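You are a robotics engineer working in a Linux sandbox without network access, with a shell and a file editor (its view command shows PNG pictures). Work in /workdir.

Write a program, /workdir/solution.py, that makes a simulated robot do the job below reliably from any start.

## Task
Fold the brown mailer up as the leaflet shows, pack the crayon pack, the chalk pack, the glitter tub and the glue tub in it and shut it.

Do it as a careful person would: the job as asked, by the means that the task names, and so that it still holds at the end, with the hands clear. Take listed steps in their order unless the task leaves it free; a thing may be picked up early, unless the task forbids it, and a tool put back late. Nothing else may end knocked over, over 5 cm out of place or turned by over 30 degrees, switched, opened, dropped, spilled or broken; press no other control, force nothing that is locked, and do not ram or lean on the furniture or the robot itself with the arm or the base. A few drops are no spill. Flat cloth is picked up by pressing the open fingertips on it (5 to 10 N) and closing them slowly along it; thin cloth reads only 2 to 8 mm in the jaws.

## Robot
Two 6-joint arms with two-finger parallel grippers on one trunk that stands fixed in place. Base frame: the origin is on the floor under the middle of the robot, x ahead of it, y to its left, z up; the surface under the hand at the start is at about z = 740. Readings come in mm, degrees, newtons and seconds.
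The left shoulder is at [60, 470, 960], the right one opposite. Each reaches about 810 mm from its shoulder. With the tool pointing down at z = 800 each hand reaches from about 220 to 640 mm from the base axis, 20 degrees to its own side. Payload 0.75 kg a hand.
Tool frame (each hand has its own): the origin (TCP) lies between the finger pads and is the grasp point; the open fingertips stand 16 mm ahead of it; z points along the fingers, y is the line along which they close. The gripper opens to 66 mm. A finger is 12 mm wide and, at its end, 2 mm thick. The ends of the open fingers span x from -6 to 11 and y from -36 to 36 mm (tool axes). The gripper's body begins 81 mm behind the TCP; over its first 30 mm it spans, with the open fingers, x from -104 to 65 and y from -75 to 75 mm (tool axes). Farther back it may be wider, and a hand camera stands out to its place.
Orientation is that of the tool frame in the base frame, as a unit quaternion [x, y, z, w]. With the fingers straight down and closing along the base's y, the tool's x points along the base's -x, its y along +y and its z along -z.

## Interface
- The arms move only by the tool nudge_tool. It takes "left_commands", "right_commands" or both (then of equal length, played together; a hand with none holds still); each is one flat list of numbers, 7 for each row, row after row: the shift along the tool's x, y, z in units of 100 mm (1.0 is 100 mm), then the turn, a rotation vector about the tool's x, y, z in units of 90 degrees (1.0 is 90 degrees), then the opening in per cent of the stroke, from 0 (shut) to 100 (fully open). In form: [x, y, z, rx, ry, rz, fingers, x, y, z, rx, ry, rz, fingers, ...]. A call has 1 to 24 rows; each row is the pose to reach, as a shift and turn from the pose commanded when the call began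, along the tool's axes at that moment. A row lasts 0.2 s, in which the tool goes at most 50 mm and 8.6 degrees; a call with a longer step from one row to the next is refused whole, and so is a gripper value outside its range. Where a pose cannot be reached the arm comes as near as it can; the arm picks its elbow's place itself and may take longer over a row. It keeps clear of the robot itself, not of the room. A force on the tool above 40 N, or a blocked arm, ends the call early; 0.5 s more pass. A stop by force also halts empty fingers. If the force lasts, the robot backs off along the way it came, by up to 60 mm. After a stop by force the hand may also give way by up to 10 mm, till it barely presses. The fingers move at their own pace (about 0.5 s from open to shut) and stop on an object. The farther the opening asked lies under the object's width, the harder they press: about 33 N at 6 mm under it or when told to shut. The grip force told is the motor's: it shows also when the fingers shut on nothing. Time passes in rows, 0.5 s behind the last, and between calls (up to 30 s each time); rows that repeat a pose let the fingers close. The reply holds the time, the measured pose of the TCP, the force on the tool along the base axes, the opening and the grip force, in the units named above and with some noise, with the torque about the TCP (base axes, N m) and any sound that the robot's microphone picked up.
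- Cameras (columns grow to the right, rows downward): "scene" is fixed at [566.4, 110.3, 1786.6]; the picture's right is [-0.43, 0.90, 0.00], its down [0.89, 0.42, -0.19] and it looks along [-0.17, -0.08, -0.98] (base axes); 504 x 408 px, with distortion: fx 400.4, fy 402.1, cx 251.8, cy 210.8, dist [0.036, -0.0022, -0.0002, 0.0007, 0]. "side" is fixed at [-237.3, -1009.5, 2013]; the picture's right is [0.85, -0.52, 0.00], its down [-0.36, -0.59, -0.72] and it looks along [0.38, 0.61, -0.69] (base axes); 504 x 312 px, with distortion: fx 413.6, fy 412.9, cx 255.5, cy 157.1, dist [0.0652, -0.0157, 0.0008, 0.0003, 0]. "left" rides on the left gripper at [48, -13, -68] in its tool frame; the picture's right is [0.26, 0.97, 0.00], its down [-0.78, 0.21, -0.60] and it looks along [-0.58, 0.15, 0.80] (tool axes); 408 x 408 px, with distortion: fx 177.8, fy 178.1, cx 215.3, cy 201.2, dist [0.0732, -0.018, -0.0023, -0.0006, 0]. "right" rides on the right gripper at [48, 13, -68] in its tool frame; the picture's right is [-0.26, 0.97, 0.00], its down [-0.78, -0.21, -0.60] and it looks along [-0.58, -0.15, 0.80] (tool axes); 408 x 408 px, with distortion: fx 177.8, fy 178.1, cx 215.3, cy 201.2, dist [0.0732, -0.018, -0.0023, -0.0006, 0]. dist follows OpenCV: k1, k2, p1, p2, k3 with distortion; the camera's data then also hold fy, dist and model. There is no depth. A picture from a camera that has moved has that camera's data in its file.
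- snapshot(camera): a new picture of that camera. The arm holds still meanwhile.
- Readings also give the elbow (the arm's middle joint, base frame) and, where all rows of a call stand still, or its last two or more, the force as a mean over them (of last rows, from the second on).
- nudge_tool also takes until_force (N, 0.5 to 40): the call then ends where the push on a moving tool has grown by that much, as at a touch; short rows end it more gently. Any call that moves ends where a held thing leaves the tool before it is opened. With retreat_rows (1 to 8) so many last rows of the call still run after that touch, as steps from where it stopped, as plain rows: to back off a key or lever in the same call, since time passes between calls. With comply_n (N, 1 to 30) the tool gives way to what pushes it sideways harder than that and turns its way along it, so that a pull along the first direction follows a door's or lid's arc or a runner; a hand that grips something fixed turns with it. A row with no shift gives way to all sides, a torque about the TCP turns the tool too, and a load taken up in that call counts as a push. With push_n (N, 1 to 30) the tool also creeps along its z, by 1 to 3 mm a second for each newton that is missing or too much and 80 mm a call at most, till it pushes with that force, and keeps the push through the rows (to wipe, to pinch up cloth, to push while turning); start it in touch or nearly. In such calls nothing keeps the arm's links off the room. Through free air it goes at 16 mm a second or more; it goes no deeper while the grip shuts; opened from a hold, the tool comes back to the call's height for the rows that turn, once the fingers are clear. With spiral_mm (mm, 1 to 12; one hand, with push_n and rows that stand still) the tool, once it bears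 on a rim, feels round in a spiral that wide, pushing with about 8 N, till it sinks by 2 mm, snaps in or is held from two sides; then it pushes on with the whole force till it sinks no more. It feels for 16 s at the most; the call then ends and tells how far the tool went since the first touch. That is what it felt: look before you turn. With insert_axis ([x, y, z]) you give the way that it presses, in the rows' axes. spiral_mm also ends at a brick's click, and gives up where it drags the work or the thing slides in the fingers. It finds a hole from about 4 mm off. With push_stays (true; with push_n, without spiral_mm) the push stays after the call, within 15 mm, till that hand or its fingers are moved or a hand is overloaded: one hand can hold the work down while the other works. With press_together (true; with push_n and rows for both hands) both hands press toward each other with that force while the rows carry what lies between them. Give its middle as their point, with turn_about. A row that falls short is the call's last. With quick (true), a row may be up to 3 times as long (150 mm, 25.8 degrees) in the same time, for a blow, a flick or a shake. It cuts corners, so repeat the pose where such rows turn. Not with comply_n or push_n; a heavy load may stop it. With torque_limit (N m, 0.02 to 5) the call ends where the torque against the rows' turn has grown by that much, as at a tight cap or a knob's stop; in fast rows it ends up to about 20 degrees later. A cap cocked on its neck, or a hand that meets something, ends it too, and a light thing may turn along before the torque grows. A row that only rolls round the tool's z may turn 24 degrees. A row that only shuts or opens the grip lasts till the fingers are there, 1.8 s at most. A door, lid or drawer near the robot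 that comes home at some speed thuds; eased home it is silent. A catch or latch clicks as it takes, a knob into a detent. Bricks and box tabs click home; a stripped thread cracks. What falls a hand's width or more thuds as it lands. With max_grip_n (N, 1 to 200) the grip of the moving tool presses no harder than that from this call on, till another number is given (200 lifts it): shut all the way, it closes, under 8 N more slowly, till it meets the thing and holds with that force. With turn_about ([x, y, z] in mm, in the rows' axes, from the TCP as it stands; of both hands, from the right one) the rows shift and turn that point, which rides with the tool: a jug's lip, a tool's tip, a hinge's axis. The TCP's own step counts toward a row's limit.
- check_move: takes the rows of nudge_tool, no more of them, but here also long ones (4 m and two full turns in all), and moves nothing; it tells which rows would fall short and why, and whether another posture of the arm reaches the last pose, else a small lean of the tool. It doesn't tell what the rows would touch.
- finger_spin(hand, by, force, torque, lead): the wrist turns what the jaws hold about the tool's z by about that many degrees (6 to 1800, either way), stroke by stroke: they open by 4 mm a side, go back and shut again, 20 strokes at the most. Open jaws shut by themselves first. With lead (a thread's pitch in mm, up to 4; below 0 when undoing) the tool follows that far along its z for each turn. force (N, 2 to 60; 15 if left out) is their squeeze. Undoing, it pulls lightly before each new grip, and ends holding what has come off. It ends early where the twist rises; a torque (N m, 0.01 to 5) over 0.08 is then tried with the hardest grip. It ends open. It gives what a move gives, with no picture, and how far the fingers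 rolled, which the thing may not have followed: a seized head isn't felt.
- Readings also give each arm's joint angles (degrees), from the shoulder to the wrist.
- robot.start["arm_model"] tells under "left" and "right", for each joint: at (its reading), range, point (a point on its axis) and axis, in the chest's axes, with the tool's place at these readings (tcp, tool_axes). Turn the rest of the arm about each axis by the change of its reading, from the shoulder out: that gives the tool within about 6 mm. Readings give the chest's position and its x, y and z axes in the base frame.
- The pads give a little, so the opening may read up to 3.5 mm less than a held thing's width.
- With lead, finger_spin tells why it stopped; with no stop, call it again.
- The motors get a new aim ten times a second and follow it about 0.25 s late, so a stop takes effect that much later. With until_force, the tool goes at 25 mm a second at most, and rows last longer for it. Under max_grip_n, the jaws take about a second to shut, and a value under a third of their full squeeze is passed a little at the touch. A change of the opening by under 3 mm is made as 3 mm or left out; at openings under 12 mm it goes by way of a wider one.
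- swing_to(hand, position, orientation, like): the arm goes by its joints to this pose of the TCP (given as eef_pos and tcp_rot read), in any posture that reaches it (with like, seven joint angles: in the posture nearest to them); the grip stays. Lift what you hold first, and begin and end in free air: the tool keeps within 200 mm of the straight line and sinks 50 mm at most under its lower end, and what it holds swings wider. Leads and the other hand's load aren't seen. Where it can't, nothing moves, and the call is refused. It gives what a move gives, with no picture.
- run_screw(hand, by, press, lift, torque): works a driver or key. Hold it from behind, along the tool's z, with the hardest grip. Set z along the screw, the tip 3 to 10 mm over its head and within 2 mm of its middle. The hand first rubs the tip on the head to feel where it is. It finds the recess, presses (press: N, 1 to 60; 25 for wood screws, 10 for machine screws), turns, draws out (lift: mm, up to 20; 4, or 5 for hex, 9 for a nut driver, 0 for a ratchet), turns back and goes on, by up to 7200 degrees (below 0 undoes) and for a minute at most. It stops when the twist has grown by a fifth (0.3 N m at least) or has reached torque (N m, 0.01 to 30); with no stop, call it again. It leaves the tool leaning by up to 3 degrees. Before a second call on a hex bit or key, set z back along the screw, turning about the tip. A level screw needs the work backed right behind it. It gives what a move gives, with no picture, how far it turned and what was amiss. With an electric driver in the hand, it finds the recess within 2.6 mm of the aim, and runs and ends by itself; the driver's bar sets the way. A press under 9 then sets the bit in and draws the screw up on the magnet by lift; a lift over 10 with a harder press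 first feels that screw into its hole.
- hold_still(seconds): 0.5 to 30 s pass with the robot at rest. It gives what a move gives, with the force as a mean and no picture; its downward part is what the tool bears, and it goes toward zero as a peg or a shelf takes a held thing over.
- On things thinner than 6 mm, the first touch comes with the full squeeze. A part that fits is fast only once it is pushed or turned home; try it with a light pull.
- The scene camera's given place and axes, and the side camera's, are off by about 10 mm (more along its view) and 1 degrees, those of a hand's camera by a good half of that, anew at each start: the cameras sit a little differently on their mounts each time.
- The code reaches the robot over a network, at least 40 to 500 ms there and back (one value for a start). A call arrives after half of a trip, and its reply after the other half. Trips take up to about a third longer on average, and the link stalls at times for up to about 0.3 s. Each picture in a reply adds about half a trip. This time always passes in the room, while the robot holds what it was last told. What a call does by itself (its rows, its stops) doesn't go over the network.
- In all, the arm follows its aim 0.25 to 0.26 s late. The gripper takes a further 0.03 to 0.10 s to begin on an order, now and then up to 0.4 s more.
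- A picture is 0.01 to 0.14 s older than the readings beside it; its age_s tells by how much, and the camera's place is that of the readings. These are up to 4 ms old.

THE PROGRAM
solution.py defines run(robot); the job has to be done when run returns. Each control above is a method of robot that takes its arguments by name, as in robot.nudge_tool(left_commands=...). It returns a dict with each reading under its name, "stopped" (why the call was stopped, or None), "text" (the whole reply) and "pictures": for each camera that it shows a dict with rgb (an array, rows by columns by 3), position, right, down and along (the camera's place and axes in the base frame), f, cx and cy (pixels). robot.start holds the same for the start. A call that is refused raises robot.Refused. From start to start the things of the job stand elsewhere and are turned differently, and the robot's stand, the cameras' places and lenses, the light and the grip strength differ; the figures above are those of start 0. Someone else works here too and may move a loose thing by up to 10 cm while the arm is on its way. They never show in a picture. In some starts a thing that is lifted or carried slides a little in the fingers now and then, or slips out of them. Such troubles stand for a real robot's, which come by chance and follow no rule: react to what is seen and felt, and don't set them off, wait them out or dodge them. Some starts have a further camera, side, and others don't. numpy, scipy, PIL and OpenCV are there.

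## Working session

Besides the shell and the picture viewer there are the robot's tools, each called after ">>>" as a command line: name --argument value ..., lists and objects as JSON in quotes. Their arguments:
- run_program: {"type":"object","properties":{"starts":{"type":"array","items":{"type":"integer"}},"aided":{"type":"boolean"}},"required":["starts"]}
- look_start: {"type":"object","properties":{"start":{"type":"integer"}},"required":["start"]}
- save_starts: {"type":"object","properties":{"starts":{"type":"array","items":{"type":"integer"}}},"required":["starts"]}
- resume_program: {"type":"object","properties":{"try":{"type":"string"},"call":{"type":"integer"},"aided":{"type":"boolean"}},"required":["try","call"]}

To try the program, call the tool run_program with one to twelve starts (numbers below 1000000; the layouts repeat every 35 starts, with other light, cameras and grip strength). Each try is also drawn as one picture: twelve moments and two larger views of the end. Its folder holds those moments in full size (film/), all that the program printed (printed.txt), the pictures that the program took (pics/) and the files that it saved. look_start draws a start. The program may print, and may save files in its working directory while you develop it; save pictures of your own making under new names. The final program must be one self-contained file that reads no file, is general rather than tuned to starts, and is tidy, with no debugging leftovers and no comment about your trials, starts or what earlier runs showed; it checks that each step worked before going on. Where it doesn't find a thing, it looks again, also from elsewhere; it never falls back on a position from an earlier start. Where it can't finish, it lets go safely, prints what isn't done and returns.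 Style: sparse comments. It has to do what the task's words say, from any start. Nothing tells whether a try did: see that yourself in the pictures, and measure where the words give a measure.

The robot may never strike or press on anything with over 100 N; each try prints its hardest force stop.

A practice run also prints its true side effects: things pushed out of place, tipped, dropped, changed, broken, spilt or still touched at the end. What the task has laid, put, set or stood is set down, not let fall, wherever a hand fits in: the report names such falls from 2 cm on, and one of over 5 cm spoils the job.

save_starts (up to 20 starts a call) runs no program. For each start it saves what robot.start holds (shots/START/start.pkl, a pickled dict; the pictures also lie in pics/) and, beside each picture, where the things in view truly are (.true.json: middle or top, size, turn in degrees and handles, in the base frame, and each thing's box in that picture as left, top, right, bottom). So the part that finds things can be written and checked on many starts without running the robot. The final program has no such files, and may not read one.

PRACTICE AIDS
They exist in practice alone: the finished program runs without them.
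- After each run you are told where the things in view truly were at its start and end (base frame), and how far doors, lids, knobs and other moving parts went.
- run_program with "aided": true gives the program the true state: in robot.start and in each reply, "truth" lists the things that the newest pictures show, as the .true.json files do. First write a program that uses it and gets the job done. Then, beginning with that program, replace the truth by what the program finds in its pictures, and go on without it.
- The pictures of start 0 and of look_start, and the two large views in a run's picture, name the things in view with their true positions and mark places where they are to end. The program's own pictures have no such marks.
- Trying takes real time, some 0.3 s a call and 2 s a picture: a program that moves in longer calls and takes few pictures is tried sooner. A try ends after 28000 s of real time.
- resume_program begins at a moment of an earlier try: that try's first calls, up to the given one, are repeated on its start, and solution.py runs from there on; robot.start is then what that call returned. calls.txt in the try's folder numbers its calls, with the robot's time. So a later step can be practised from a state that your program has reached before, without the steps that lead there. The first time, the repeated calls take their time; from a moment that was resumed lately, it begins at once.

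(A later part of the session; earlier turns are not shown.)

```bash
cd /workdir; sed -n 290,560p src/prim.py; cat src/dev.py
```

```text
    haul(job, LID_FAR, 5)
    s = flap_section(job.box, "tuck")[0]
    job.move(arm, swing(s, r, 84, 125, 5) + swing(s, r, 118, 80, 0), hold=0)
    job.let_go(arm, 60, 40)
    job.expect({"tuck": 62})
    job.see(arm)
    need(job.box.angles["tuck"] > 50, "the tuck flap sprang back")


def fold_back(job):
    """Raise the back wall by the tuck flap, with the lid as a lever, and work its crease."""
    def way(m):
        s, back = Section(m, 0, 61.5, (0, 1)), m.angles["back"]
        hand = lambda a, h, force=0: s.hand(s.at(183, a, 36, h, -1.5 * bool(force), 90), h + 3, 0, 0, s.push(force))
        lid = back + m.angles["lid"]
        tuck = max(84, lid + m.angles["tuck"])
        into = [s.hand(s.at(63.1, back, 119.7, lid, r, tuck), tuck + 3, 56) for r in (80, 36)]
        up = [hand(a, np.interp(a, (0, 60, 98), (80, 84, 96))) for a in range(int(lid) + 7, 92, 7)] + [hand(98, 96, 8)]
        over = [hand(a, np.interp(a, (98, 152), (96, 138)), np.interp(a, (98, 120, 150), (8, 5, 3))) for a in range(104, 153, 6)]
        over += (over[-1:] + over[-2:1:-1] + over[3:]) * 4 + over[-1:] * 3
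        return into, up, over + [hand(a, np.interp(a, (80, 152), (90, 138))) for a in range(144, 79, -8)]

    arm = job.left
    bring(job, LID_FAR)
    prise(job, ("inner", -1), 11, 42)
    bring(job, LID_FAR)
    pin(job, 1)
    into, up, over = job.begin(arm, way)
    job.move(arm, into, step=22, hold=2, free=True)
    pinch_card(job, arm)
    job.doubts = {"back": (0, 90), "lid": (-20, 30), "tuck": (-10, 70)}
    job.move(arm, up, step=25, hold=0)
    release(job)
    job.move(arm, over, step=28, hold=0)
    job.expect({"back": 74, "lid": 7, "tuck": 10})
    job.let_go(arm, 45, 30)
    job.see(arm)
    need(job.box.angles["back"] > 60, "the back wall sprang back")


# ---------------------------------------------------------------- flaps that stand free

def crease(m, name):
    """A flap's crease: a point on it, the flap's way out at an angle, and the way along the crease."""
    parent, (u, v), (du, dv), _ = PANELS[name]
    axes = m.frames()[0][NAMES.index(parent)]
    return m.point(parent, u, v), lambda a: axes @ [du * cos(a), dv * cos(a), sin(a)], axes @ [abs(dv), abs(du), 0]


def push_ear(job, name):
    """Reach behind an ear on the right side with shut fingers and push it round its crease."""
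    def way(m, flip, swivel):
        s = Section(m, 103.3, 0, (cos(swivel), sin(swivel)), flip)
        origin, out, axis = crease(m, name)
        origin = origin + axis * (86.5 if name[0] == "back ear" else -86.5)
        hand = lambda a, off=6.5, force=0: s.hand(origin + 38 * out(a) - off * out(a + 90), np.interp(a, (0, 60), (38, 42)),
                                                  0, 0, force * out(a + 90))
        now = max(0, m.angles[name] - 10)
        fold = [hand(a, force=1.5) for a in np.linspace(now, 140, 12)]
        return ([backed(hand(now, 26), 50), hand(now, 26)],
                fold + fold[-1:] * 3 + [hand(a) for a in np.linspace(125, 72, 4)] + [backed(hand(72), 60)])

    into, fold = job.begin(job.left, way, FLIPS, (0, 10, -10, 20, -20, 30, -30))
    job.move(job.left, into[1:] + fold, step=16, hold=0)
    job.expect({name: 70})


def swivel(job, name, along, tilts, r, most):
    """Take a flap by its faces, turn it round its crease and bring it back to where it will rest."""
    rest = 0.6 * (most - 15)

    def way(m, tilt, flip):
        origin, out, axis = crease(m, name)

        def hand(a, width=0):
            axes = tool_axes(-out(a) * cos(tilt) - axis * sin(tilt), out(a + 90) * flip)
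            return (*put(fingertip(), origin + along * axis + r * out(a), axes), width)
        now = m.angles[name]
        return ([backed(hand(now, 56), 60), hand(now, 56)],
                [hand(a) for a in np.linspace(now, most, 12)] + [hand(most)] * 2 + [hand(a) for a in np.linspace(most, rest + 6, 6)])

    into, fold = job.begin(job.left, way, tilts, FLIPS, shape={name: 90})
    job.move(job.left, into[1:], step=20, free=True)
    pinch_card(job, job.left)
    job.doubts = {name: (0, 90)}
    job.move(job.left, fold, step=30, hold=0)
    job.expect({name: rest})
    job.let_go(job.left, 60, 30)


def squeeze(job, name, along, tilts, r, lead=0):
    """Push a flap round its crease with one open finger, then squeeze it against the panel that it hangs on."""
    def way(m, tilt, flip, turn):
        origin, out, axis = crease(m, name)
        now, wide = m.angles[name], min(OPEN, r + 23)
        axes = tool_axes(-out(turn) * cos(tilt) - axis * sin(tilt), out(turn + 90) * flip)

        def hand(a, width, off=2, ahead=0):
            point = origin + along * axis + r * out(a) - off * out(a + 90) + ahead * out(90)
            return (*put(fingertip(flip, width), point, axes), width)
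        snug = lambda a: r * sin(a) - 2 * cos(a) + 1.5
        fold = [hand(a, wide, np.interp(a - now, (0, 30), (12, 2)), lead * np.interp(a, (now + 8, now + 22, 110, 120), (0, 1, 1, 0.5)))
                for a in np.linspace(now, 120, 9)]
        close = [hand(a, snug(a) + np.interp(a, (120, 150), (20, 0))) for a in np.linspace(130, 168, 5)]
        leave = [hand(a, min(wide, snug(a) + 2 + (168 - a) / 3)) for a in np.linspace(153, 75, 5)]
        return ([backed(hand(now, wide, 30), 45), hand(now, wide, 30)] + fold,
                close + [(*close[-1][:2], 0)], leave + [backed(leave[-1], 60)])

    arm = job.left
    fold, close, leave = job.begin(arm, way, tilts, FLIPS, (0, 10, -10), shape={name: 90})
    job.move(arm, fold[1:], step=12, hold=0, max_grip_n=10)
    job.move(arm, close, step=16, hold=5)
    width = arm.width
    job.move(arm, leave, step=16, hold=0, max_grip_n=200)
    need(4 < width < 12, "a flap slipped out of the squeeze")
    job.expect({name: 95})


def fold_wing(job, side, most, tilts):
    name = "wing", side
    if job.box.angles[name] < 45:
        swivel(job, name, 170, tilts, 32, most)
    squeeze(job, name, 178, (0, 15, 30), 30, 6)


def lean_lid(job):
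    """Push the lid back till it stays out of the way."""
    def way(m, flip, lean):
        s, now = Section(m, -35, 61.5, (0, 1), flip, lean), m.angles["lid"]
        hand = lambda a, off=4: s.hand(s.at(63, 90, 70, 90 + a, off, 180 + a), np.interp(a, (-72, 10), (100, 150)))
        return [hand(now, 25)], [hand(a) for a in (*np.linspace(now, -72, 9), -72, -72, *np.linspace(-72, -20, 5))]

    push, job.doubts = job.begin(job.left, way, FLIPS, (0, 20, -20), shape={"lid": -80})[1], {"lid": (-45, 10)}
    job.move(job.left, push, step=20, hold=0)
    job.expect({"lid": -28})


# ---------------------------------------------------------------- the rolled side walls

def raise_side(job, side, offset):
    """From a hold on the inner wall: on to the narrow strip beyond it, round the strip's crease and up with the outer wall."""
    arm = job.left
    prise(job, ("inner", side), 11, 42, -10)
    r = take_flap(job, ("inner", side), offset)
    s = Section(job.box, side * 103.3, offset, (side, 0))
    deep = lambda d: s.hand(s.at(66.4, 22, d, 44), 47, 13)
    turn = lambda a, b: s.hand(s.at(63, a, 3.4, a + b), a + b + 8)
    job.arrive(arm, [s.hand(s.at(69.8, a, r, 44), 47) for a in (0, 8, 15, 22)] + [deep(r + 3), deep(r + 3), deep(0)], step=8)
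    job.grip(arm, 0, rows=4)
    job.move(arm, [turn(a, b) for a, b in zip(np.linspace(22, 14, 10), np.linspace(20, 88, 10))]
             + [turn(a, np.interp(a, (14, 85), (88, 45))) for a in np.linspace(14, 85, 11)]
             + [turn(a, 42) for a in np.linspace(77, 45, 5)], step=14, hold=0)
    job.expect({("outer", side): 46, ("top", side): 41, ("inner", side): 13})
    job.let_go(arm, 75, 30)


def rock_way(m, side, v):
    """Pinch the double wall and rock the hand, which draws the tabs down into their slots."""
    s = Section(m, 99.5 * side, v, (side, 0))
    at = lambda a, opening, down=0: (*s.hand(s.at(24, 90), a, 9)[:2], opening, s.push(down))
    return [at(85, 12)] * 2 + [at(85, 0)] * 6 + [at(92, 0, 6)] * 3 + [at(98, 0, 6)] * 3


def roll_way(m, side, clamp):
    """The fingers across the side wall's corner: one holds the outer wall up, the other turns the inner wall down."""
    s = Section(m, 103.3 * side, -43 if clamp > 3 else -30, (side, 0))
    low = lambda outer: s.at(46, outer, 2, outer - 90)

    def push(outer, tilt, width, force, swung=0):
        p, axes, *rest = s.hand(low(outer), tilt, width, -1, s.push(force / 6, force))
        turn = rot(UP, -25 * side * swung) @ rot(s.way(tilt), 70 * side * swung)
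        return (low(outer) + turn @ (p - low(outer)), turn @ axes, *rest)

    def astride(inner):
        deeper = np.interp(inner, (115, 142), (0, 1))
        tip = s.at(63, 90, 6.8, np.interp(inner, (50, 120), (130, 178)), 22 + 33 * deeper, 90 + inner, 1.5, inner)
        across = tip - low(89)
        tilt = np.degrees(np.arctan2(-across @ s.out, across[2])) * (1 - deeper) + 97 * deeper
        width = min(OPEN, (low(90) - tip) @ s.out / sin(tilt))
        load = s.push(np.interp(inner, (115, 145, 160, 168), (1, 5, 4, 0)), np.interp(inner, (110, 140), (clamp, 1)))
        return s.hand(tip + 16 * deeper * side * np.cross(UP, s.out), tilt, width, 1, load)

    rise = [s.hand(s.at(out, 0, w, 90), 42, 0, -1) for out, w in ((120, 45), (78, 9), (50, 9))]
    rise += [push(a, np.interp(a, (40, 78), (42, 24)), 0, max(0, a - 40) / 24) for a in (30, 42, 54, 66, 78)]
    rise += [push(78, 24, width, 1.6) for width in (20, 40, 64)]
    if clamp > 3:
        # The free finger stands the front wall up; the outer wall, pressed on its edge, then keeps it there.
        turns = np.linspace(0, 1, 9)
        rise += [push(84, 24 + 18 * t, 64, 1.8, t) for t in turns] + [push(86, 42, w, 1.8, 1) for w in (52, 42, 34, 27, 27, 27)]
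        rise += [push(89, 42, w, clamp, 1) for w in (26, 26, *range(26, 67, 4))]
        rise += [push(89, 23 + 19 * t * t, OPEN, clamp, t) for t in turns[::-1]]
    else:
        rise += [push(88, 30, 64, clamp)]
    down = [astride(b) for b in (*range(60, 111, 10), *range(115, 151, 5), 156, 162, 162, 168, 168, 168, 173, 173, 173, 177.5)]
    return rise, down[:7], down[7:] + [(*down[-1][:2], 0)] * 4, rock_way(m, side, -27 if clamp > 3 else -14)


def roll_side(job, side, clamp):
    arm, clicks, hinges = job.left, job.clicks, [(name, side) for name in ("outer", "top", "inner", "front ear", "back ear")]
    *parts, rock = job.begin(arm, lambda m: roll_way(m, side, clamp))
    job.doubts = dict(zip(hinges, ((0, 90), (30, 90), (0, 90))))
    for part in parts:
        job.move(arm, part, step=6, hold=2, max_grip_n=200)
    for _ in range(3):
        if job.clicks < clicks + 2 and 5 < arm.width < 20:
            job.grip(arm, max(12, arm.width + 2), rows=2)
            job.move(arm, rock, step=6, turn=3, hold=2)
    job.let_go(arm, 80, 36)
    job.expect(dict(zip(hinges, (50, 48, 57, 78, 78))))
    need(job.clicks > clicks, "a side wall did not click home")
    job.expect(dict(zip(hinges, (90, 80, 100, 90, 90)), front=88, back=88))
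    job.doubts = {}


def press_side(job, side):
    def way(m, flip, lean):
        axes = tool_axes(m.v * sin(lean) - UP * cos(lean), m.v * flip)
        at = lambda w, force=0: (*put(fingertip(), m(97 * side, -30, w), axes), 0, -force * UP)
        return [at(105), at(72)], [at(66)] + [at(66, 18)] * 4 + [at(66)], [at(105)]

    arm = job.left
    above, down, away = job.begin(arm, way, FLIPS, (0, 8))
    job.arrive(arm, above[1:])
    job.move(arm, down, step=3, hold=0)
    job.move(arm, away, hold=0)
    job.expect({("top", side): 90, ("inner", side): 90, "front": 90, "back": 90})


# ---------------------------------------------------------------- the lid

def shut_way(m, flip, lean, width=38):
    """One fingertip behind the lid and one bending the tuck flap in till it has entered; then both on the lid."""
    s = Section(m, -8, 61.5, (0, 1), flip, lean)
    hand = lambda a, r, h, off=1.5, width=width: s.hand(s.at(63.1, 90, r, 90 + a, off, a), h, width, -1)
    now, rest = m.angles["lid"], m.angles["tuck"]

    def astride(a, off=1.5):
        h, tuck = np.interp(a, (-25, 10, 66), (78, 70, 124)), np.interp(a, (now, 10, 52), (rest, rest + 12, 118))
        r = 119.7 - width * sin(90 + a - h) + (1.5 + (width * cos(90 + a - h) - 1.5) * cos(tuck)) / sin(tuck)
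        return hand(a, min(r, 112), h, off)
    home = ((72, 88, 110, 38), (74, 90, 90, 38), (76, 92, 72, 38), (80, 92, 76, 14), (85, 92, 82, 14), (90, 92, 89, 14))
    return ([backed(astride(now, 20), 50), backed(astride(now, 16), 12), astride(now, 8)], [astride(a) for a in np.linspace(now, 71, 14)],
            [hand(a, r, h, 1.5, w) for a, r, h, w in home])


def shut(job):
    arm = job.left
    bring(job, LEFT_OUT)
    release(job)
    into, down, home = job.begin(arm, shut_way, FLIPS, (0, 15, -15, 30, -30), shape={"lid": 90, "tuck": 90})
    job.arrive(arm, into[1:])
    job.doubts = {"lid": (-30, 90)}
    job.move(arm, down + home, step=8)
    job.move(arm, [(*arm.aim, None, -10 * UP)] * 4 + [(*arm.aim, None, NO_LOAD)])
    job.expect({"lid": 90, "tuck": 90})
    job.move(arm, [(arm.aim[0] + 90 * UP, arm.aim[1])], step=15)
    job.see(arm)
    need(job.box.angles["lid"] > 84, "the lid sprang open")


# ================================================================ DEV
import pickle, glob, os, time, traceback, sys
np.set_printoptions(precision=1, suppress=True, linewidth=170)
SHORT = lambda k: ''.join(w[0] for w in k[13:].split())
FULL = {}
for _k in NAMES[1:]:
    _side, _n = ('', _k) if isinstance(_k, str) else ('right ' if _k[1] > 0 else 'left ', _k[0])
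    FULL[_k] = 'brown mailer ' + _side + {'front': 'front wall', 'back': 'back wall', 'tuck': 'tuck flap', 'outer': 'outer wall', 'top': 'wall top', 'inner': 'inner wall', 'wing': 'lid wing'}.get(_n, _n)


def note(*a):
    with open('log.txt', 'a') as f: print(*a, file=f)


def caller(skip=('see', 'begin', 'move', 'grip', 'arrive', 'go', 'logged_see', 'logged_move', 'caller', 'need', 'let_go', 'bear_on', 'logged_need')):
    f = sys._getframe(1)
    while f.f_code.co_name in skip: f = f.f_back
    return f.f_code.co_name


class Spy:
    def __init__(s, robot):
        s.robot, s.start, s.Refused, s.n, s.last = robot, robot.start, robot.Refused, 0, robot.start
        s.truth = {t['name']: t for t in robot.start.get('truth', [])}
        s.fresh = set(s.truth)

    def __getattr__(s, name):
        def call(**kw):
            r = getattr(s.robot, name)(**kw)
            s.n += 1
            if 'left_eef_pos' in r: s.last = r
            if name == 'snapshot':
                s.truth.update({t['name']: t for t in r.get('truth', [])}); s.fresh |= {t['name'] for t in r.get('truth', [])}
            else: s.fresh = set()
            if r.get('stopped'): note('  STOP', s.n, r['stopped'][:110])
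            for line in r['text'].split('\n'):
                if not line.startswith(('clock', 'left_', 'right_', 'chest', 'left joints', 'right joints', 'taken', 'stopped in', 'stops so far', 'every row')):
                    note('  TXT', s.n, line[:200])
            return r
        return call


def freeze(x):
    if isinstance(x, (Mailer, Thing)): return ('@' + type(x).__name__, dict(vars(x)))
    if isinstance(x, dict): return {k: freeze(v) for k, v in x.items()}
    return x


def thaw(x):
    if isinstance(x, tuple) and len(x) == 2 and isinstance(x[0], str) and x[0][0] == '@':
        o = object.__new__(globals()[x[0][1:]]); vars(o).update(x[1]); return o
    if isinstance(x, tuple) and len(x) and isinstance(x[0], str) and x[0] == 'Mailer': return Mailer(*x[1:])
    if isinstance(x, dict): return {k: thaw(v) for k, v in x.items()}
    return x


def ckpt(job, tag):
    spy = job.robot
    job.nudge(job.left, [(*job.left.sent, job.left.opening)])
    st = dict(job={k: freeze(v) for k, v in vars(job).items() if k not in ('robot', 'left', 'right', 'arms')},
              arms=[dict(vars(a)) for a in job.arms], n=spy.n, tag=tag, truth=spy.truth)
    pickle.dump(st, open('ck_%09.2f_%d.pkl' % (spy.last['clock'], sum(spy.last['left_eef_pos'])), 'wb'))
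    note('CKPT', tag, '| call', spy.n, 't %.0f' % spy.last['clock'], 'real %.0f' % (time.time() - T0))


def restore(robot):
    spy = Spy(robot)
    job = Job(spy)
    if robot.start['clock'] < 1: return job, None
    near = lambda f: abs(float(os.path.basename(f).split('_')[1]) - robot.start['clock'])
    sts = [pickle.load(open(f, 'rb')) for f in sorted(glob.glob('/workdir/runs/*/ck_*.pkl'))[::-1] if near(f) < 3]
    gap = lambda st: sum(np.abs(d['reading'][0] - a.reading[0]).sum() for d, a in zip(st['arms'], job.arms))
    st = min(sts, key=gap)
    note('resumed', st['tag'], 'gap %.1f' % gap(st))
    vars(job).update({k: thaw(v) for k, v in st['job'].items()})
    for a, d in zip(job.arms, st['arms']):
        vars(a).update(d); a.read(robot.start)
        if not a.load.any(): a.adrift = True
    spy.n = st['n']; spy.truth = {**st['truth'], **spy.truth}
    return job, st['tag']


def state(job, worked=()):
    spy, m = job.robot, job.box
    if 'brown mailer' not in spy.fresh: return '(%.0f %.0f %.0f) ' % (m.x, m.y, m.yaw) + ' '.join('%s=%.0f' % (SHORT(FULL[k]), m.angles[k]) for k in worked)
    t = spy.truth['brown mailer']
    s = '(%.0f %.0f %.0f%s) d %.0f %.0f %.1f z%.1f ' % (*t['centre'][:2], t['yaw'], ' t%d' % t['tilt'] if t['tilt'] else '', m.x - t['centre'][0], m.y - t['centre'][1], wrap(m.yaw - t['yaw']), m.z - TABLE)
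    last = vars(spy).setdefault('shown', {})
    for k, f in FULL.items():
        if f in spy.fresh:
            now = spy.truth[f]['now']; err = m.angles[k] - now
            if k in worked or abs(now - last.get(k, (0, 0))[0]) > 2.5 or abs(err - last.get(k, (0, 0))[1]) > 5:
                s += '%s=%.0f%s ' % (SHORT(f), now, '%+.0f' % err if abs(err) > 2.5 else ''); last[k] = now, err
    return s


def truth(job, *cams, tag=''):
    for c in cams or ('scene',): job.view(getattr(job, c, None))
    note(job.robot.n, 'T', tag, state(job))


def show(job, arm, tag='', side=0):
    p, axes = arm.pose
    note(job.robot.n, tag, arm.name[0], 'tip', job.box.local(arm.tip(side)), 'err', (p - arm.aim[0]) @ job.box.axes, 'f', arm.force @ job.box.axes, 'w', arm.width)


ORACLE = False
LOG, MOVES, T0 = [], [], time.time()
_view, _see, _move = Job.view, Job.see, Rig.move


def logged_view(job, arm=None):
    view = _view(job, arm); spy = job.robot
    LOG.append(dict(n=spy.n, cam=arm.name if arm else 'scene', picture=view.picture, pose=view.pose, box=freeze(job.box), white=view.white,
                    truth={k: spy.truth[k] for k in spy.fresh}, arms=[(a.pose, a.width) for a in job.arms]))
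    job.robot.__dict__.setdefault('views', []).append(view); del job.robot.views[:-2]
    return view


def logged_see(job, arm=None, again=False):
    worked, before, spy = dict(job.doubts), job.box, job.robot
    try: return _see(job, arm)
    finally:
        LOG[-1].update(worked=worked, fit=freeze(job.box), paired=bool(arm))
        note(spy.n, caller(), state(job, worked), '|', ' '.join('%.2f' % v.agreement(job.box) for v in spy.views[-1 - bool(arm):]))
        if ORACLE and 'brown mailer' in spy.fresh and not again:
            t = spy.truth['brown mailer']; true = Mailer(*t['centre'][:2], job.box.yaw + wrap(t['yaw'] - job.box.yaw), job.box.angles)
            wrong = {k: spy.truth[f]['now'] + 0.01 for k, f in FULL.items() if f in spy.fresh and abs(spy.truth[f]['now'] - job.box.angles[k]) > 14}
            if wrong or true.apart(job.box) > 16:
                note('ORACLE', {SHORT(FULL[k]): '%.0f/%.0f' % (job.box.angles[k], a) for k, a in wrong.items()}, '%.0f' % true.apart(job.box))
                job.box = (before if true.apart(before) < 14 else true).bent({**job.box.angles, **wrong})
                return logged_see(job, arm, True)


def logged_move(job, arm, way, *a, **kw):
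    try: _move(job, arm, way, *a, **kw)
    finally:
        MOVES.append(dict(n=job.robot.n, who=caller(), arm=arm.name, f=arm.force, aim=arm.aim, pose=arm.pose, load=arm.load, width=arm.width, opening=arm.opening, squeeze=arm.squeeze, box=freeze(job.box)))


_find = find_good
def find_good(view, name, near, reach):
    t = _find(view, name, near, reach); T = [e for e in LOG[-3:] if e['picture'] is view.picture][-1]['truth'].get(name)
    note(' ', 'find', name[:5], view.arm.name[0] if view.arm else 's', t and '(%.0f %.0f %.0f)' % (t.x, t.y, t.yaw),
         T and (t and 'd %.0f %.0f %.0f %.0f' % (*(t.foot + UP * t.height / 2 - T['centre']), 0 if t.round else wrap(t.yaw - T['yaw'], 180)) or T['centre']), T and T['tilt'] or '')
    return t


Job.view, Job.see, Rig.move = logged_view, logged_see, logged_move


def run(robot):
    job, tag = restore(robot)
    names = [n for n, _ in STEPS]
    try:
        if 'experiment' in globals(): experiment(job, tag)
        for name, step in STEPS[names.index(tag) + 1 if tag in names else 0:]:
            for again in range(TRIES):
                try:
                    if again and job.tray: job.see()
                    step(job); break
                except (Failed, robot.Refused) as problem:
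                    note('FAILED', job.robot.n, name, ':', problem, [f.name for f in traceback.extract_tb(sys.exc_info()[2])][1:])
                    if again + 1 < TRIES: withdraw(job)
                    if job.box: truth(job, 'left', 'scene')
            else:
                print('gave up:', name); break
            ckpt(job, name)
            if name == LAST: break
        else:
            withdraw(job); print('all done')
    except Exception:
        print(traceback.format_exc()[-900:]); note(traceback.format_exc())
    pickle.dump(LOG, open('log.pkl', 'wb')); pickle.dump(MOVES, open('moves.pkl', 'wb'))
```

```bash
cd /workdir; printf 'TRIES, LAST, ORACLE = 2, None, True\n' > exp.py; grep -n "" runs/091_start27/log.txt | sed -n '/CKPT the left wing/,$p' | cut -c1-190; cat ck.py; grep -n -B6 -A6 "ORACLE {} 269" runs/091_start5/log.txt | cut -c1-220; nproc
```

```text
79:CKPT the left wing | call 430 t 927 real 1775
80:436 seek (386 201 -88) d 2 2 -0.2 z0.0 llw=94  | 1.00
81:  find crayo s (563 -304 11) d 2 6 -4 2 
82:  find chalk s (484 -314 4) d 3 3 -4 0 
83:  find glitt s (554 -207 0) d 3 3 -4 0 
84:  find glue  s (475 -216 0) d 3 2 -4 0 
85:  find crayo r (565 -305 8) d 4 5 0 -1 
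86:  find crayo l (280 -4 92) d 4 2 0 1 
87:FAILED 455 packing the crayon pack : the left hand cannot reach [359. 182. 829.] ['pack', 'transfer', 'logged_move', 'move', 'within_limits', 'commands']
88:462 T  (386 201 -88) d 2 2 -0.2 z0.0 
89:463 run (386 201 -88) d 2 2 -0.0 z0.0  | 1.00
90:466 seek (386 201 -88) d 2 2 -0.0 z0.0  | 1.00
91:  find crayo s (279 -2 93) d 3 3 0 1 
92:  find chalk s (484 -312 4) d 3 5 0 0 
93:  find glitt s (553 -205 0) d 2 5 0 0 
94:  find glue  s (474 -214 0) d 2 4 0 0 
95:  find crayo l (279 -5 272) d 3 0 0 0 
96:479 transfer (386 201 -88) d -0 0 0.3 z1.0  | 0.67 1.00
97:  find crayo l (392 248 -88) d 2 2 0 -0 
98:488 seek (386 201 -88) d 2 2 -0.1 z0.0  | 1.00
99:  find crayo s (421 264 -175) d 34 20 1 -87 
100:  find chalk s (484 -312 4) d 3 5 0 0 
101:  find glitt s (553 -205 0) d 2 5 0 0 
102:  find glue  s (474 -214 0) d 2 4 0 0 
103:CKPT packing the crayon pack | call 489 t 1061 real 1900
104:492 seek (386 201 -88) d 2 2 -0.1 z0.0  | 1.00
105:  find crayo s (421 264 -178) d 34 20 0 -90 
106:  find chalk s (484 -312 4) d 3 5 0 0 
107:  find glitt s (553 -205 0) d 2 5 0 0 
108:  find glue  s (474 -214 0) d 2 4 0 0 
109:  find chalk r (486 -314 4) d 5 3 0 0 
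110:  find chalk l (278 -4 90) d 4 2 0 0 
111:516 transfer (386 201 -88) d 2 1 0.1 z0.1  | 1.00 1.00
112:  find chalk l (393 188 -88) d 1 1 -3 -0 1
113:523 seek (387 203 -88) d 2 2 -0.1 z0.0  | 1.00
114:  find crayo s (421 268 -178) d 33 15 0 -88 
115:  find chalk s None [391.0, 200.0, 752.0] 
116:  find chalk s None [391.0, 200.0, 752.0] 
117:  find chalk s None [391.0, 200.0, 752.0] 
118:  find glitt s (553 -205 0) d 2 5 0 0 
119:  find glue  s (474 -214 0) d 2 4 0 0 
120:  find chalk l (394 202 -88) d 3 2 -1 1 
121:CKPT packing the chalk pack | call 527 t 1148 real 1987
122:530 seek (387 203 -88) d 2 2 -0.1 z0.0  | 1.00
123:  find crayo s (421 268 -178) d 33 15 0 -88 
124:  find chalk s (393 203 -89) d 2 3 0 0 
125:  find glitt s (553 -205 0) d 2 5 0 0 
126:  find glue  s (474 -214 0) d 2 4 0 0 
127:  find glitt r (555 -205 270) d 4 5 0 0 
128:  find glitt l (284 -5 450) d 4 2 0 0 
129:555 transfer (387 203 -88) d 2 2 0.2 z1.0  | 1.00 1.00
130:  find glitt l (414 160 -88) d 1 1 -2 0 
131:563 seek (387 203 -88) d 2 2 0.0 z0.0  | 1.00
132:  find crayo s (421 268 -178) d 34 15 0 -88 
133:  find chalk s None [390.0, 203.0, 752.0] 
134:  find chalk s None [390.0, 203.0, 752.0] 
135:  find chalk s None [390.0, 203.0, 752.0] 
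136:  find glitt s (418 159 -88) d 1 4 1 0 
137:  find glue  s (474 -214 0) d 2 4 0 0 
138:CKPT packing the glitter tub | call 564 t 1233 real 2071
139:567 seek (387 203 -88) d 2 2 0.0 z0.0  | 0.98
140:  find crayo s (421 268 -178) d 34 15 0 -88 
141:  find chalk s None [390.0, 203.0, 752.0] 
142:  find chalk s None [390.0, 203.0, 752.0] 
143:  find glitt s (418 159 -88) d 1 4 1 0 
144:  find glue  s (474 -214 0) d 2 4 0 0 
145:  find glue  r (476 -213 90) d 4 5 0 0 
146:  find glue  l (283 -5 270) d 3 0 0 0 
147:591 transfer (387 203 -88) d 2 2 0.3 z0.9  | 0.95 1.00
148:  find glue  l None [374.0, 158.0, 831.0] 
149:598 seek (387 203 -88) d 2 2 0.0 z0.0  | 0.98
150:  find crayo s (421 269 -175) d 34 16 0 -85 
151:  find chalk s None [390.0, 204.0, 752.0] 
152:  find chalk s None [390.0, 204.0, 752.0] 
153:  find glitt s (418 159 -88) d 1 4 1 0 
154:  find glue  s (375 159 -88) d 2 4 1 0 
155:CKPT packing the glue tub | call 599 t 1310 real 2145
156:602 shut (387 203 -88) d 8 3 0.3 z1.8  | 1.00 0.97
157:612 shut (395 204 -86) d -0 -0 -0.4 z3.1 bw=91 l=91-7 tf=89  | 0.73 0.92
158:FAILED 612 shutting the lid : the lid sprang open ['shut', 'need']
159:618 T  (395 204 -86) d -0 -0 -0.4 z3.1 
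160:619 run (395 204 -86) d 1 3 -0.6 z0.0  | 0.85
161:622 shut (395 204 -86) d 5 5 -0.5 z-0.0  | 0.75 0.82
162:632 shut (397 205 -86) d -1 2 -0.8 z1.3 l=91-8  | 0.74 0.91
163:FAILED 632 shutting the lid : the lid sprang open ['shut', 'need']
164:634 T  (397 205 -86) d -1 2 -0.8 z1.3 
import pickle,glob,sys
exec(''.join(open('src/%s.py'%p).read() for p in 'core see goods task prim pack main'.split()))
np.set_printoptions(precision=0,suppress=True,linewidth=170)
def thaw(x):
    if isinstance(x, tuple) and len(x) == 2 and isinstance(x[0], str) and x[0][0] == '@':
        o = object.__new__(globals()[x[0][1:]]); vars(o).update(x[1]); return o
    if isinstance(x, dict): return {k: thaw(v) for k, v in x.items()}
    return x
def load(run,tag=None):
    sts=[pickle.load(open(f,'rb')) for f in sorted(glob.glob(f'runs/{run}/ck_*.pkl'))]
    st=[s for s in sts if tag in (None,s['tag'])][-1]
    job=object.__new__(Job); vars(job).update({k:thaw(v) for k,v in st['job'].items()}); job.arms=[]
    for d in st['arms']:
        a=object.__new__(Arm); vars(a).update(d); job.arms.append(a)
    job.left,job.right=job.arms; return job
1-35 survey (356 182 -81) d -1 3 0.6 z-0.0  | 1.00
2-CKPT finding the mailer | call 36 t 81 real 66
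3-39 carry (356 182 -81) d -1 -1 0.7 z-0.6  | 1.00 1.00
4-50 carry (358 181 -81) d -1 -1 1.1 z-0.7  | 1.00 1.00
5-62 bring (415 274 -83) d 87 -38 118.1 z2.5  | 0.98 0.84
6:ORACLE {} 269
7-64 bring (415 274 -83) d -3 3 0.4 z0.4  | 1.00 1.00
8-67 carry (415 274 -83) d -2 0 0.4 z-0.9  | 1.00 0.99
9-79 bring (433 321 -76) d -3 0 1.0 z-0.0  | 1.00 1.00
10-82 carry (433 321 -76) d -2 -0 1.1 z-0.7  | 1.00 1.00
11-94 bring (365 296 -18) d 0 2 0.8 z-0.7  | 1.00 1.00
12-97 prise (365 296 -18) d -1 2 0.8 z0.4  | 0.99 1.00
2
```

```bash
cd /workdir; cat mv.py; python3 mv.py 091_start5 39 80 | cut -c1-200; sed -n 1,40p runs/091_start5/calls.txt | head -5; ls runs/091_start5 | head -30
```

```text
# mv.py run lo hi : moves of a run
import sys,pickle,glob
exec(open('geo.py').read())
d=glob.glob('runs/%s*'%sys.argv[1])[0]
for m in pickle.load(open(d+'/moves.pkl','rb')):
    if int(sys.argv[2])<=m['n']<=int(sys.argv[3]):
        b=thaw(m['box']); p,a=m['pose']
        if b is None: continue
        print(m['n'],m['who'][:10],m['arm'][0],'tip',b.local(p+a@fingertip()),'err',(p-m['aim'][0])@b.axes,'f',m['f']@b.axes,'ld',m['load']@b.axes,'w %.1f/%.0f sq %.0f'%(m['width'],m['opening'],m['squeeze']))
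40 carry l tip [98.1  1.6  7.5] err [-0.3  1.6 -2.3] f [-8.2 -5.7  4.9] ld [0. 0. 0.] w 66.1/66 sq 0
41 carry l tip [97.8 -0.3  7.3] err [-0.3 -0.3 -2.5] f [-3.2 -1.9 -4.1] ld [0. 0. 0.] w 66.1/66 sq 0
42 carry l tip [97.5 -1.4  6.7] err [-0.6 -1.4 -3. ] f [10.8  7.4 -7.3] ld [0. 0. 0.] w 66.1/66 sq 0
43 carry l tip [97.7 -0.4  7.4] err [-0.6 -0.4 -2.3] f [11.2  7.6 -7.3] ld [0. 0. 0.] w 66.1/66 sq 0
44 carry l tip [97.5 -0.4  3.9] err [-0.9 -0.4  1.7] f [-5.1 -4.9  7.9] ld [ 0.  0. -4.] w 66.1/66 sq 0
45 carry l tip [99.3  0.9  6.2] err [0.9 0.9 3.4] f [-1.7 -0.4 -1.7] ld [ 0.  0. -2.] w 33.9/20 sq 0
46 carry l tip [99.9  1.9  6.4] err [1.5 1.8 3.7] f [-4.5 -2.5 -1.5] ld [ 0.  0. -2.] w 45.8/46 sq 0
47 carry l tip [97.9 -0.3 61.1] err [-0.4 -0.3 -1.7] f [-0.5 -0.3 -7.8] ld [0. 0. 0.] w 45.8/46 sq 0
48 carry l tip [100.9   0.6  62.8] err [2.4 0.6 1.1] f [ 5.8  4.  -2.4] ld [0. 0. 0.] w 66.1/66 sq 0
51 carry l tip [95.1  1.  11.7] err [-1.2  1.   1.9] f [0.7 0.3 4. ] ld [0. 0. 0.] w 66.1/66 sq 0
52 carry l tip [95.3  0.8 10.5] err [-0.9  0.8  0.7] f [-2.4 -2.3  3.6] ld [0. 0. 0.] w 66.1/66 sq 0
53 carry l tip [95.   0.6  9. ] err [-1.2  0.6 -0.8] f [-6.4 -4.1  3.2] ld [0. 0. 0.] w 66.1/66 sq 0
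54 carry l tip [97.9  0.4 10.4] err [1.5 0.4 0.7] f [-2.5 -1.9  2.5] ld [0. 0. 0.] w 66.1/66 sq 0
55 carry l tip [96.7 -0.4  4. ] err [ 0.3 -0.3  1.7] f [-3.6 -1.1 12.3] ld [ 0.  0. -4.] w 65.8/66 sq 0
56 carry l tip [97.3 -0.9  4.9] err [ 0.9 -1.   2.1] f [-3.8 -3.4 -0.2] ld [ 0.  0. -2.] w 41.3/20 sq 0
58 carry l tip [-64.9 113.8   4. ] err [ 5.8 -1.9  1.3] f [ 8.1  5.2 -1.9] ld [ 0.  0. -2.] w 19.9/20 sq 0
59 carry l tip [98.4 -3.7  4.5] err [ 0.  -3.6  1.7] f [ 7.6 -2.9 -3.4] ld [ 0.  0. -2.] w 45.8/46 sq 0
60 carry l tip [98.2  0.  59.7] err [-0.1  0.1 -3. ] f [-0.9 -0.4 -8.1] ld [0. 0. 0.] w 45.8/46 sq 0
65 carry l tip [98.8 -1.2 61.2] err [ 0.4 -1.3 -0.5] f [-6.6 -7.9  1.7] ld [0. 0. 0.] w 65.8/66 sq 0
68 carry l tip [98.5 -1.3 10.4] err [ 0.2 -1.3  0.7] f [-6.2 -7.4  4.3] ld [0. 0. 0.] w 65.8/66 sq 0
69 carry l tip [100.3   1.   10.5] err [1.9 1.  0.8] f [-6.  -7.8  3. ] ld [0. 0. 0.] w 65.8/66 sq 0
70 carry l tip [98.5 -0.   8.8] err [ 0.2 -0.1 -0.9] f [3.1 3.6 1.2] ld [0. 0. 0.] w 65.8/66 sq 0
71 carry l tip [96.4 -0.5  8.3] err [-1.8 -0.5 -1.4] f [ 0.1  0.3 -4.1] ld [0. 0. 0.] w 65.8/66 sq 0
72 carry l tip [98.1 -0.5  4.3] err [-0.3 -0.4  2. ] f [ 0.2 -0.1 11.6] ld [ 0.  0. -4.] w 65.8/66 sq 0
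73 carry l tip [99.5  2.2  5.4] err [1.1 2.1 2.7] f [-1.6 -2.  -1.3] ld [ 0.  0. -2.] w 38.8/20 sq 0
75 carry l tip [13.4 43.8  4.5] err [ 3.8 -0.5  1.7] f [ 6.5  6.9 -3.1] ld [ 0.  0. -2.] w 19.6/20 sq 0
76 carry l tip [99.4 -3.5  4.6] err [ 1.  -3.5  1.9] f [ 7.7 -3.8 -1.5] ld [ 0.  0. -2.] w 46.2/46 sq 0
77 carry l tip [97.8  2.6 62.5] err [-0.5  2.7 -0.2] f [ 0.3  0.2 -7.2] ld [0. 0. 0.] w 46.5/46 sq 0
80 carry l tip [98.9  0.7 62.8] err [0.5 0.7 1.1] f [-6.6 -9.1  1.7] ld [0. 0. 0.] w 66.1/66 sq 0
1 0.8 s swing_to
2 6.0 s nudge_tool
3 6.9 s swing_to
4 10.7 s nudge_tool
5 10.7 s snapshot
calls.txt
ck_000081.40_1865.pkl
ck_000243.30_1474.pkl
ck_000288.60_1671.pkl
ck_000369.60_1683.pkl
ck_000428.50_1686.pkl
ck_000440.00_1658.pkl
ck_000456.00_1602.pkl
ck_000491.80_1631.pkl
ck_000550.20_1568.pkl
ck_000591.40_1598.pkl
film
film.png
log.pkl
log.txt
moves.pkl
pics
printed.txt
solution.py
```

```bash
cd /workdir; for s in 3 8 20 12 27; do echo == $s; sed -n 1,16p runs/091_start$s/log.txt | cut -c1-130; done
```

```text
== 3
35 survey (391 211 -72) d -1 2 0.6 z-0.0  | 1.00
CKPT finding the mailer | call 36 t 81 real 61
39 carry (391 211 -72) d -1 -1 0.8 z-0.4  | 1.00 1.00
50 carry (391 210 -72) d -0 -1 0.8 z-0.5  | 1.00 1.00
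61 carry (392 210 -71) d -0 -1 -0.1 z-0.3  | 1.00 1.00
  STOP 67 stopped in row 7 (left hand): the held thing left the tool; the commanded pose is now the measured one
73 carry (392 209 -71) d 0 -1 -0.0 z-0.4  | 1.00 1.00
FAILED 81 the front wall : the fingertips did not enter the slots ['fold_front', 'bring', 'carry']
89 T  (392 208 -71) d 0 -0 -0.0 z-0.4 
90 run (392 208 -71) d -1 2 -0.2 z0.0  | 1.00
93 carry (392 208 -71) d -0 -1 -0.0 z-0.5  | 1.00 1.00
105 bring (364 295 -18) d 1 1 0.1 z-0.5  | 1.00 1.00
108 prise (364 295 -18) d -0 1 0.1 z0.4  | 1.00 1.00
117 prise (366 297 -19) d -0 0 0.4 z0.8 fw=15  | 1.00 1.00
120 take_flap (366 297 -19) d -2 -0 0.5 z1.2  | 1.00 1.00
135 fold_front (364 292 -18) d -1 2 -0.2 z0.4 fw=80  | 1.00 1.00
== 8
35 survey (274 266 -103) d 0 5 0.3 z-0.0  | 1.00
CKPT finding the mailer | call 36 t 86 real 72
39 carry (274 266 -103) d 1 6 0.4 z-0.6  | 1.00 0.99
50 carry (274 265 -104) d 2 6 1.0 z-0.6  | 1.00 1.00
61 carry (274 265 -103) d 1 6 0.1 z-0.7  | 1.00 0.99
72 carry (273 265 -103) d 2 6 0.2 z-0.6  | 1.00 1.00
83 bring (293 232 -69) d 0 6 1.0 z-0.5  | 1.00 1.00
87 carry (293 232 -69) d 2 2 1.0 z-1.3  | 1.00 0.99
99 bring (360 292 -18) d 3 5 0.6 z-1.0  | 1.00 0.99
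102 prise (360 292 -18) d 2 5 0.6 z-0.7  | 1.00 0.99
113 prise (363 295 -19) d 1 4 0.5 z0.2 fw=18  | 1.00 0.99
116 take_flap (363 295 -19) d -0 4 0.4 z0.0  | 1.00 0.99
132 fold_front (362 290 -20) d 1 3 1.0 z-0.1 fw=80  | 1.00 0.99
CKPT the front wall | call 133 t 254 real 340
136 prise (362 290 -20) d 1 6 1.0 z0.7  | 1.00 0.99
146 prise (363 281 -19) d 1 6 1.0 z0.2 tf=21  | 1.00 1.00
== 20
35 survey (344 191 -101) d 7 3 0.1 z-0.0  | 1.00
CKPT finding the mailer | call 36 t 82 real 64
39 carry (344 191 -101) d 6 0 0.2 z-0.4  | 1.00 1.00
48 carry (345 192 -101) d 6 -0 0.3 z-0.6  | 1.00 1.00
59 carry (347 190 -101) d 5 -0 0.6 z-0.6  | 1.00 1.00
68 carry (348 189 -100) d 6 -1 0.0 z-0.6  | 1.00 1.00
77 bring (356 295 -17) d 8 1 0.0 z-0.4  | 1.00 1.00
80 prise (356 295 -17) d 6 2 0.1 z0.3  | 1.00 1.00
88 prise (357 300 -18) d 6 1 0.3 z0.4 fw=5  | 1.00 0.99
91 prise (357 300 -18) d 6 1 0.3 z0.5  | 1.00 0.99
100 prise (358 303 -18) d 5 1 0.1 z1.1 fw=20  | 1.00 0.99
103 take_flap (358 303 -18) d 6 0 0.1 z1.0  | 1.00 1.00
116 fold_front (353 301 -17) d 7 1 -0.3 z0.7 fw=80  | 1.00 1.00
CKPT the front wall | call 117 t 225 real 304
120 prise (353 301 -17) d 6 3 -0.2 z1.4  | 1.00 1.00
128 prise (355 294 -16) d 6 4 -0.4 z1.1 tf=20  | 1.00 1.00
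== 12
35 survey (314 208 -123) d -1 5 0.3 z-0.0  | 1.00
CKPT finding the mailer | call 36 t 90 real 72
39 carry (314 208 -123) d -1 6 0.3 z-0.4  | 1.00 1.00
50 carry (313 209 -123) d -1 7 0.5 z-0.3  | 1.00 0.99
61 carry (318 207 -124) d -1 6 0.7 z-0.3  | 1.00 1.00
72 bring (299 232 -69) d -3 5 0.8 z0.2  | 1.00 1.00
76 carry (299 232 -69) d -0 1 0.8 z-0.6  | 1.00 1.00
87 bring (373 285 -47) d -1 4 0.9 z-0.4  | 1.00 1.00
90 carry (373 285 -47) d -0 3 0.9 z-0.4  | 1.00 1.00
101 bring (364 294 -18) d -0 5 0.7 z-0.1  | 1.00 1.00
104 prise (364 294 -18) d -1 5 0.6 z0.5  | 0.99 1.00
115 prise (365 297 -19) d -1 5 0.9 z0.7 fw=18  | 1.00 1.00
118 take_flap (365 297 -19) d -2 4 1.0 z1.1  | 1.00 1.00
134 fold_front (365 292 -19) d -1 5 1.1 z0.9 fw=80  | 1.00 1.00
CKPT the front wall | call 135 t 275 real 375
138 prise (365 292 -19) d -2 7 1.2 z1.2  | 1.00 1.00
== 27
37 survey (369 146 -89) d 2 3 0.2 z-0.0  | 1.00
CKPT finding the mailer | call 38 t 88 real 66
42 carry (369 146 -89) d 3 -0 0.3 z-0.4  | 1.00 1.00
50 carry (369 146 -89) d 3 -1 0.2 z-0.7  | 1.00 1.00
62 bring (359 298 -18) d 3 2 0.5 z-0.7  | 1.00 1.00
65 prise (359 298 -18) d 3 2 0.6 z0.3  | 1.00 1.00
75 prise (361 305 -18) d 1 1 -0.2 z0.6 fw=0  | 0.99 1.00
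78 prise (361 305 -18) d 2 1 -0.2 z-0.0  | 1.00 1.00
86 prise (363 308 -19) d 1 3 0.1 z1.5 fw=18  | 1.00 1.00
89 take_flap (363 308 -19) d 0 2 0.1 z1.5  | 1.00 1.00
105 fold_front (362 305 -19) d 2 1 0.0 z0.7 fw=80  | 1.00 1.00
CKPT the front wall | call 106 t 222 real 299
109 prise (362 305 -19) d -0 4 -0.1 z1.2  | 1.00 1.00
120 prise (363 294 -18) d 1 3 0.4 z1.5 tf=21  | 1.00 1.00
123 take_flap (363 294 -18) d 1 3 0.6 z1.1  | 0.98 1.00
135 lift_tuck (327 235 -88) d 3 0 0.4 z0.8 tf=61  | 1.00 1.00
```

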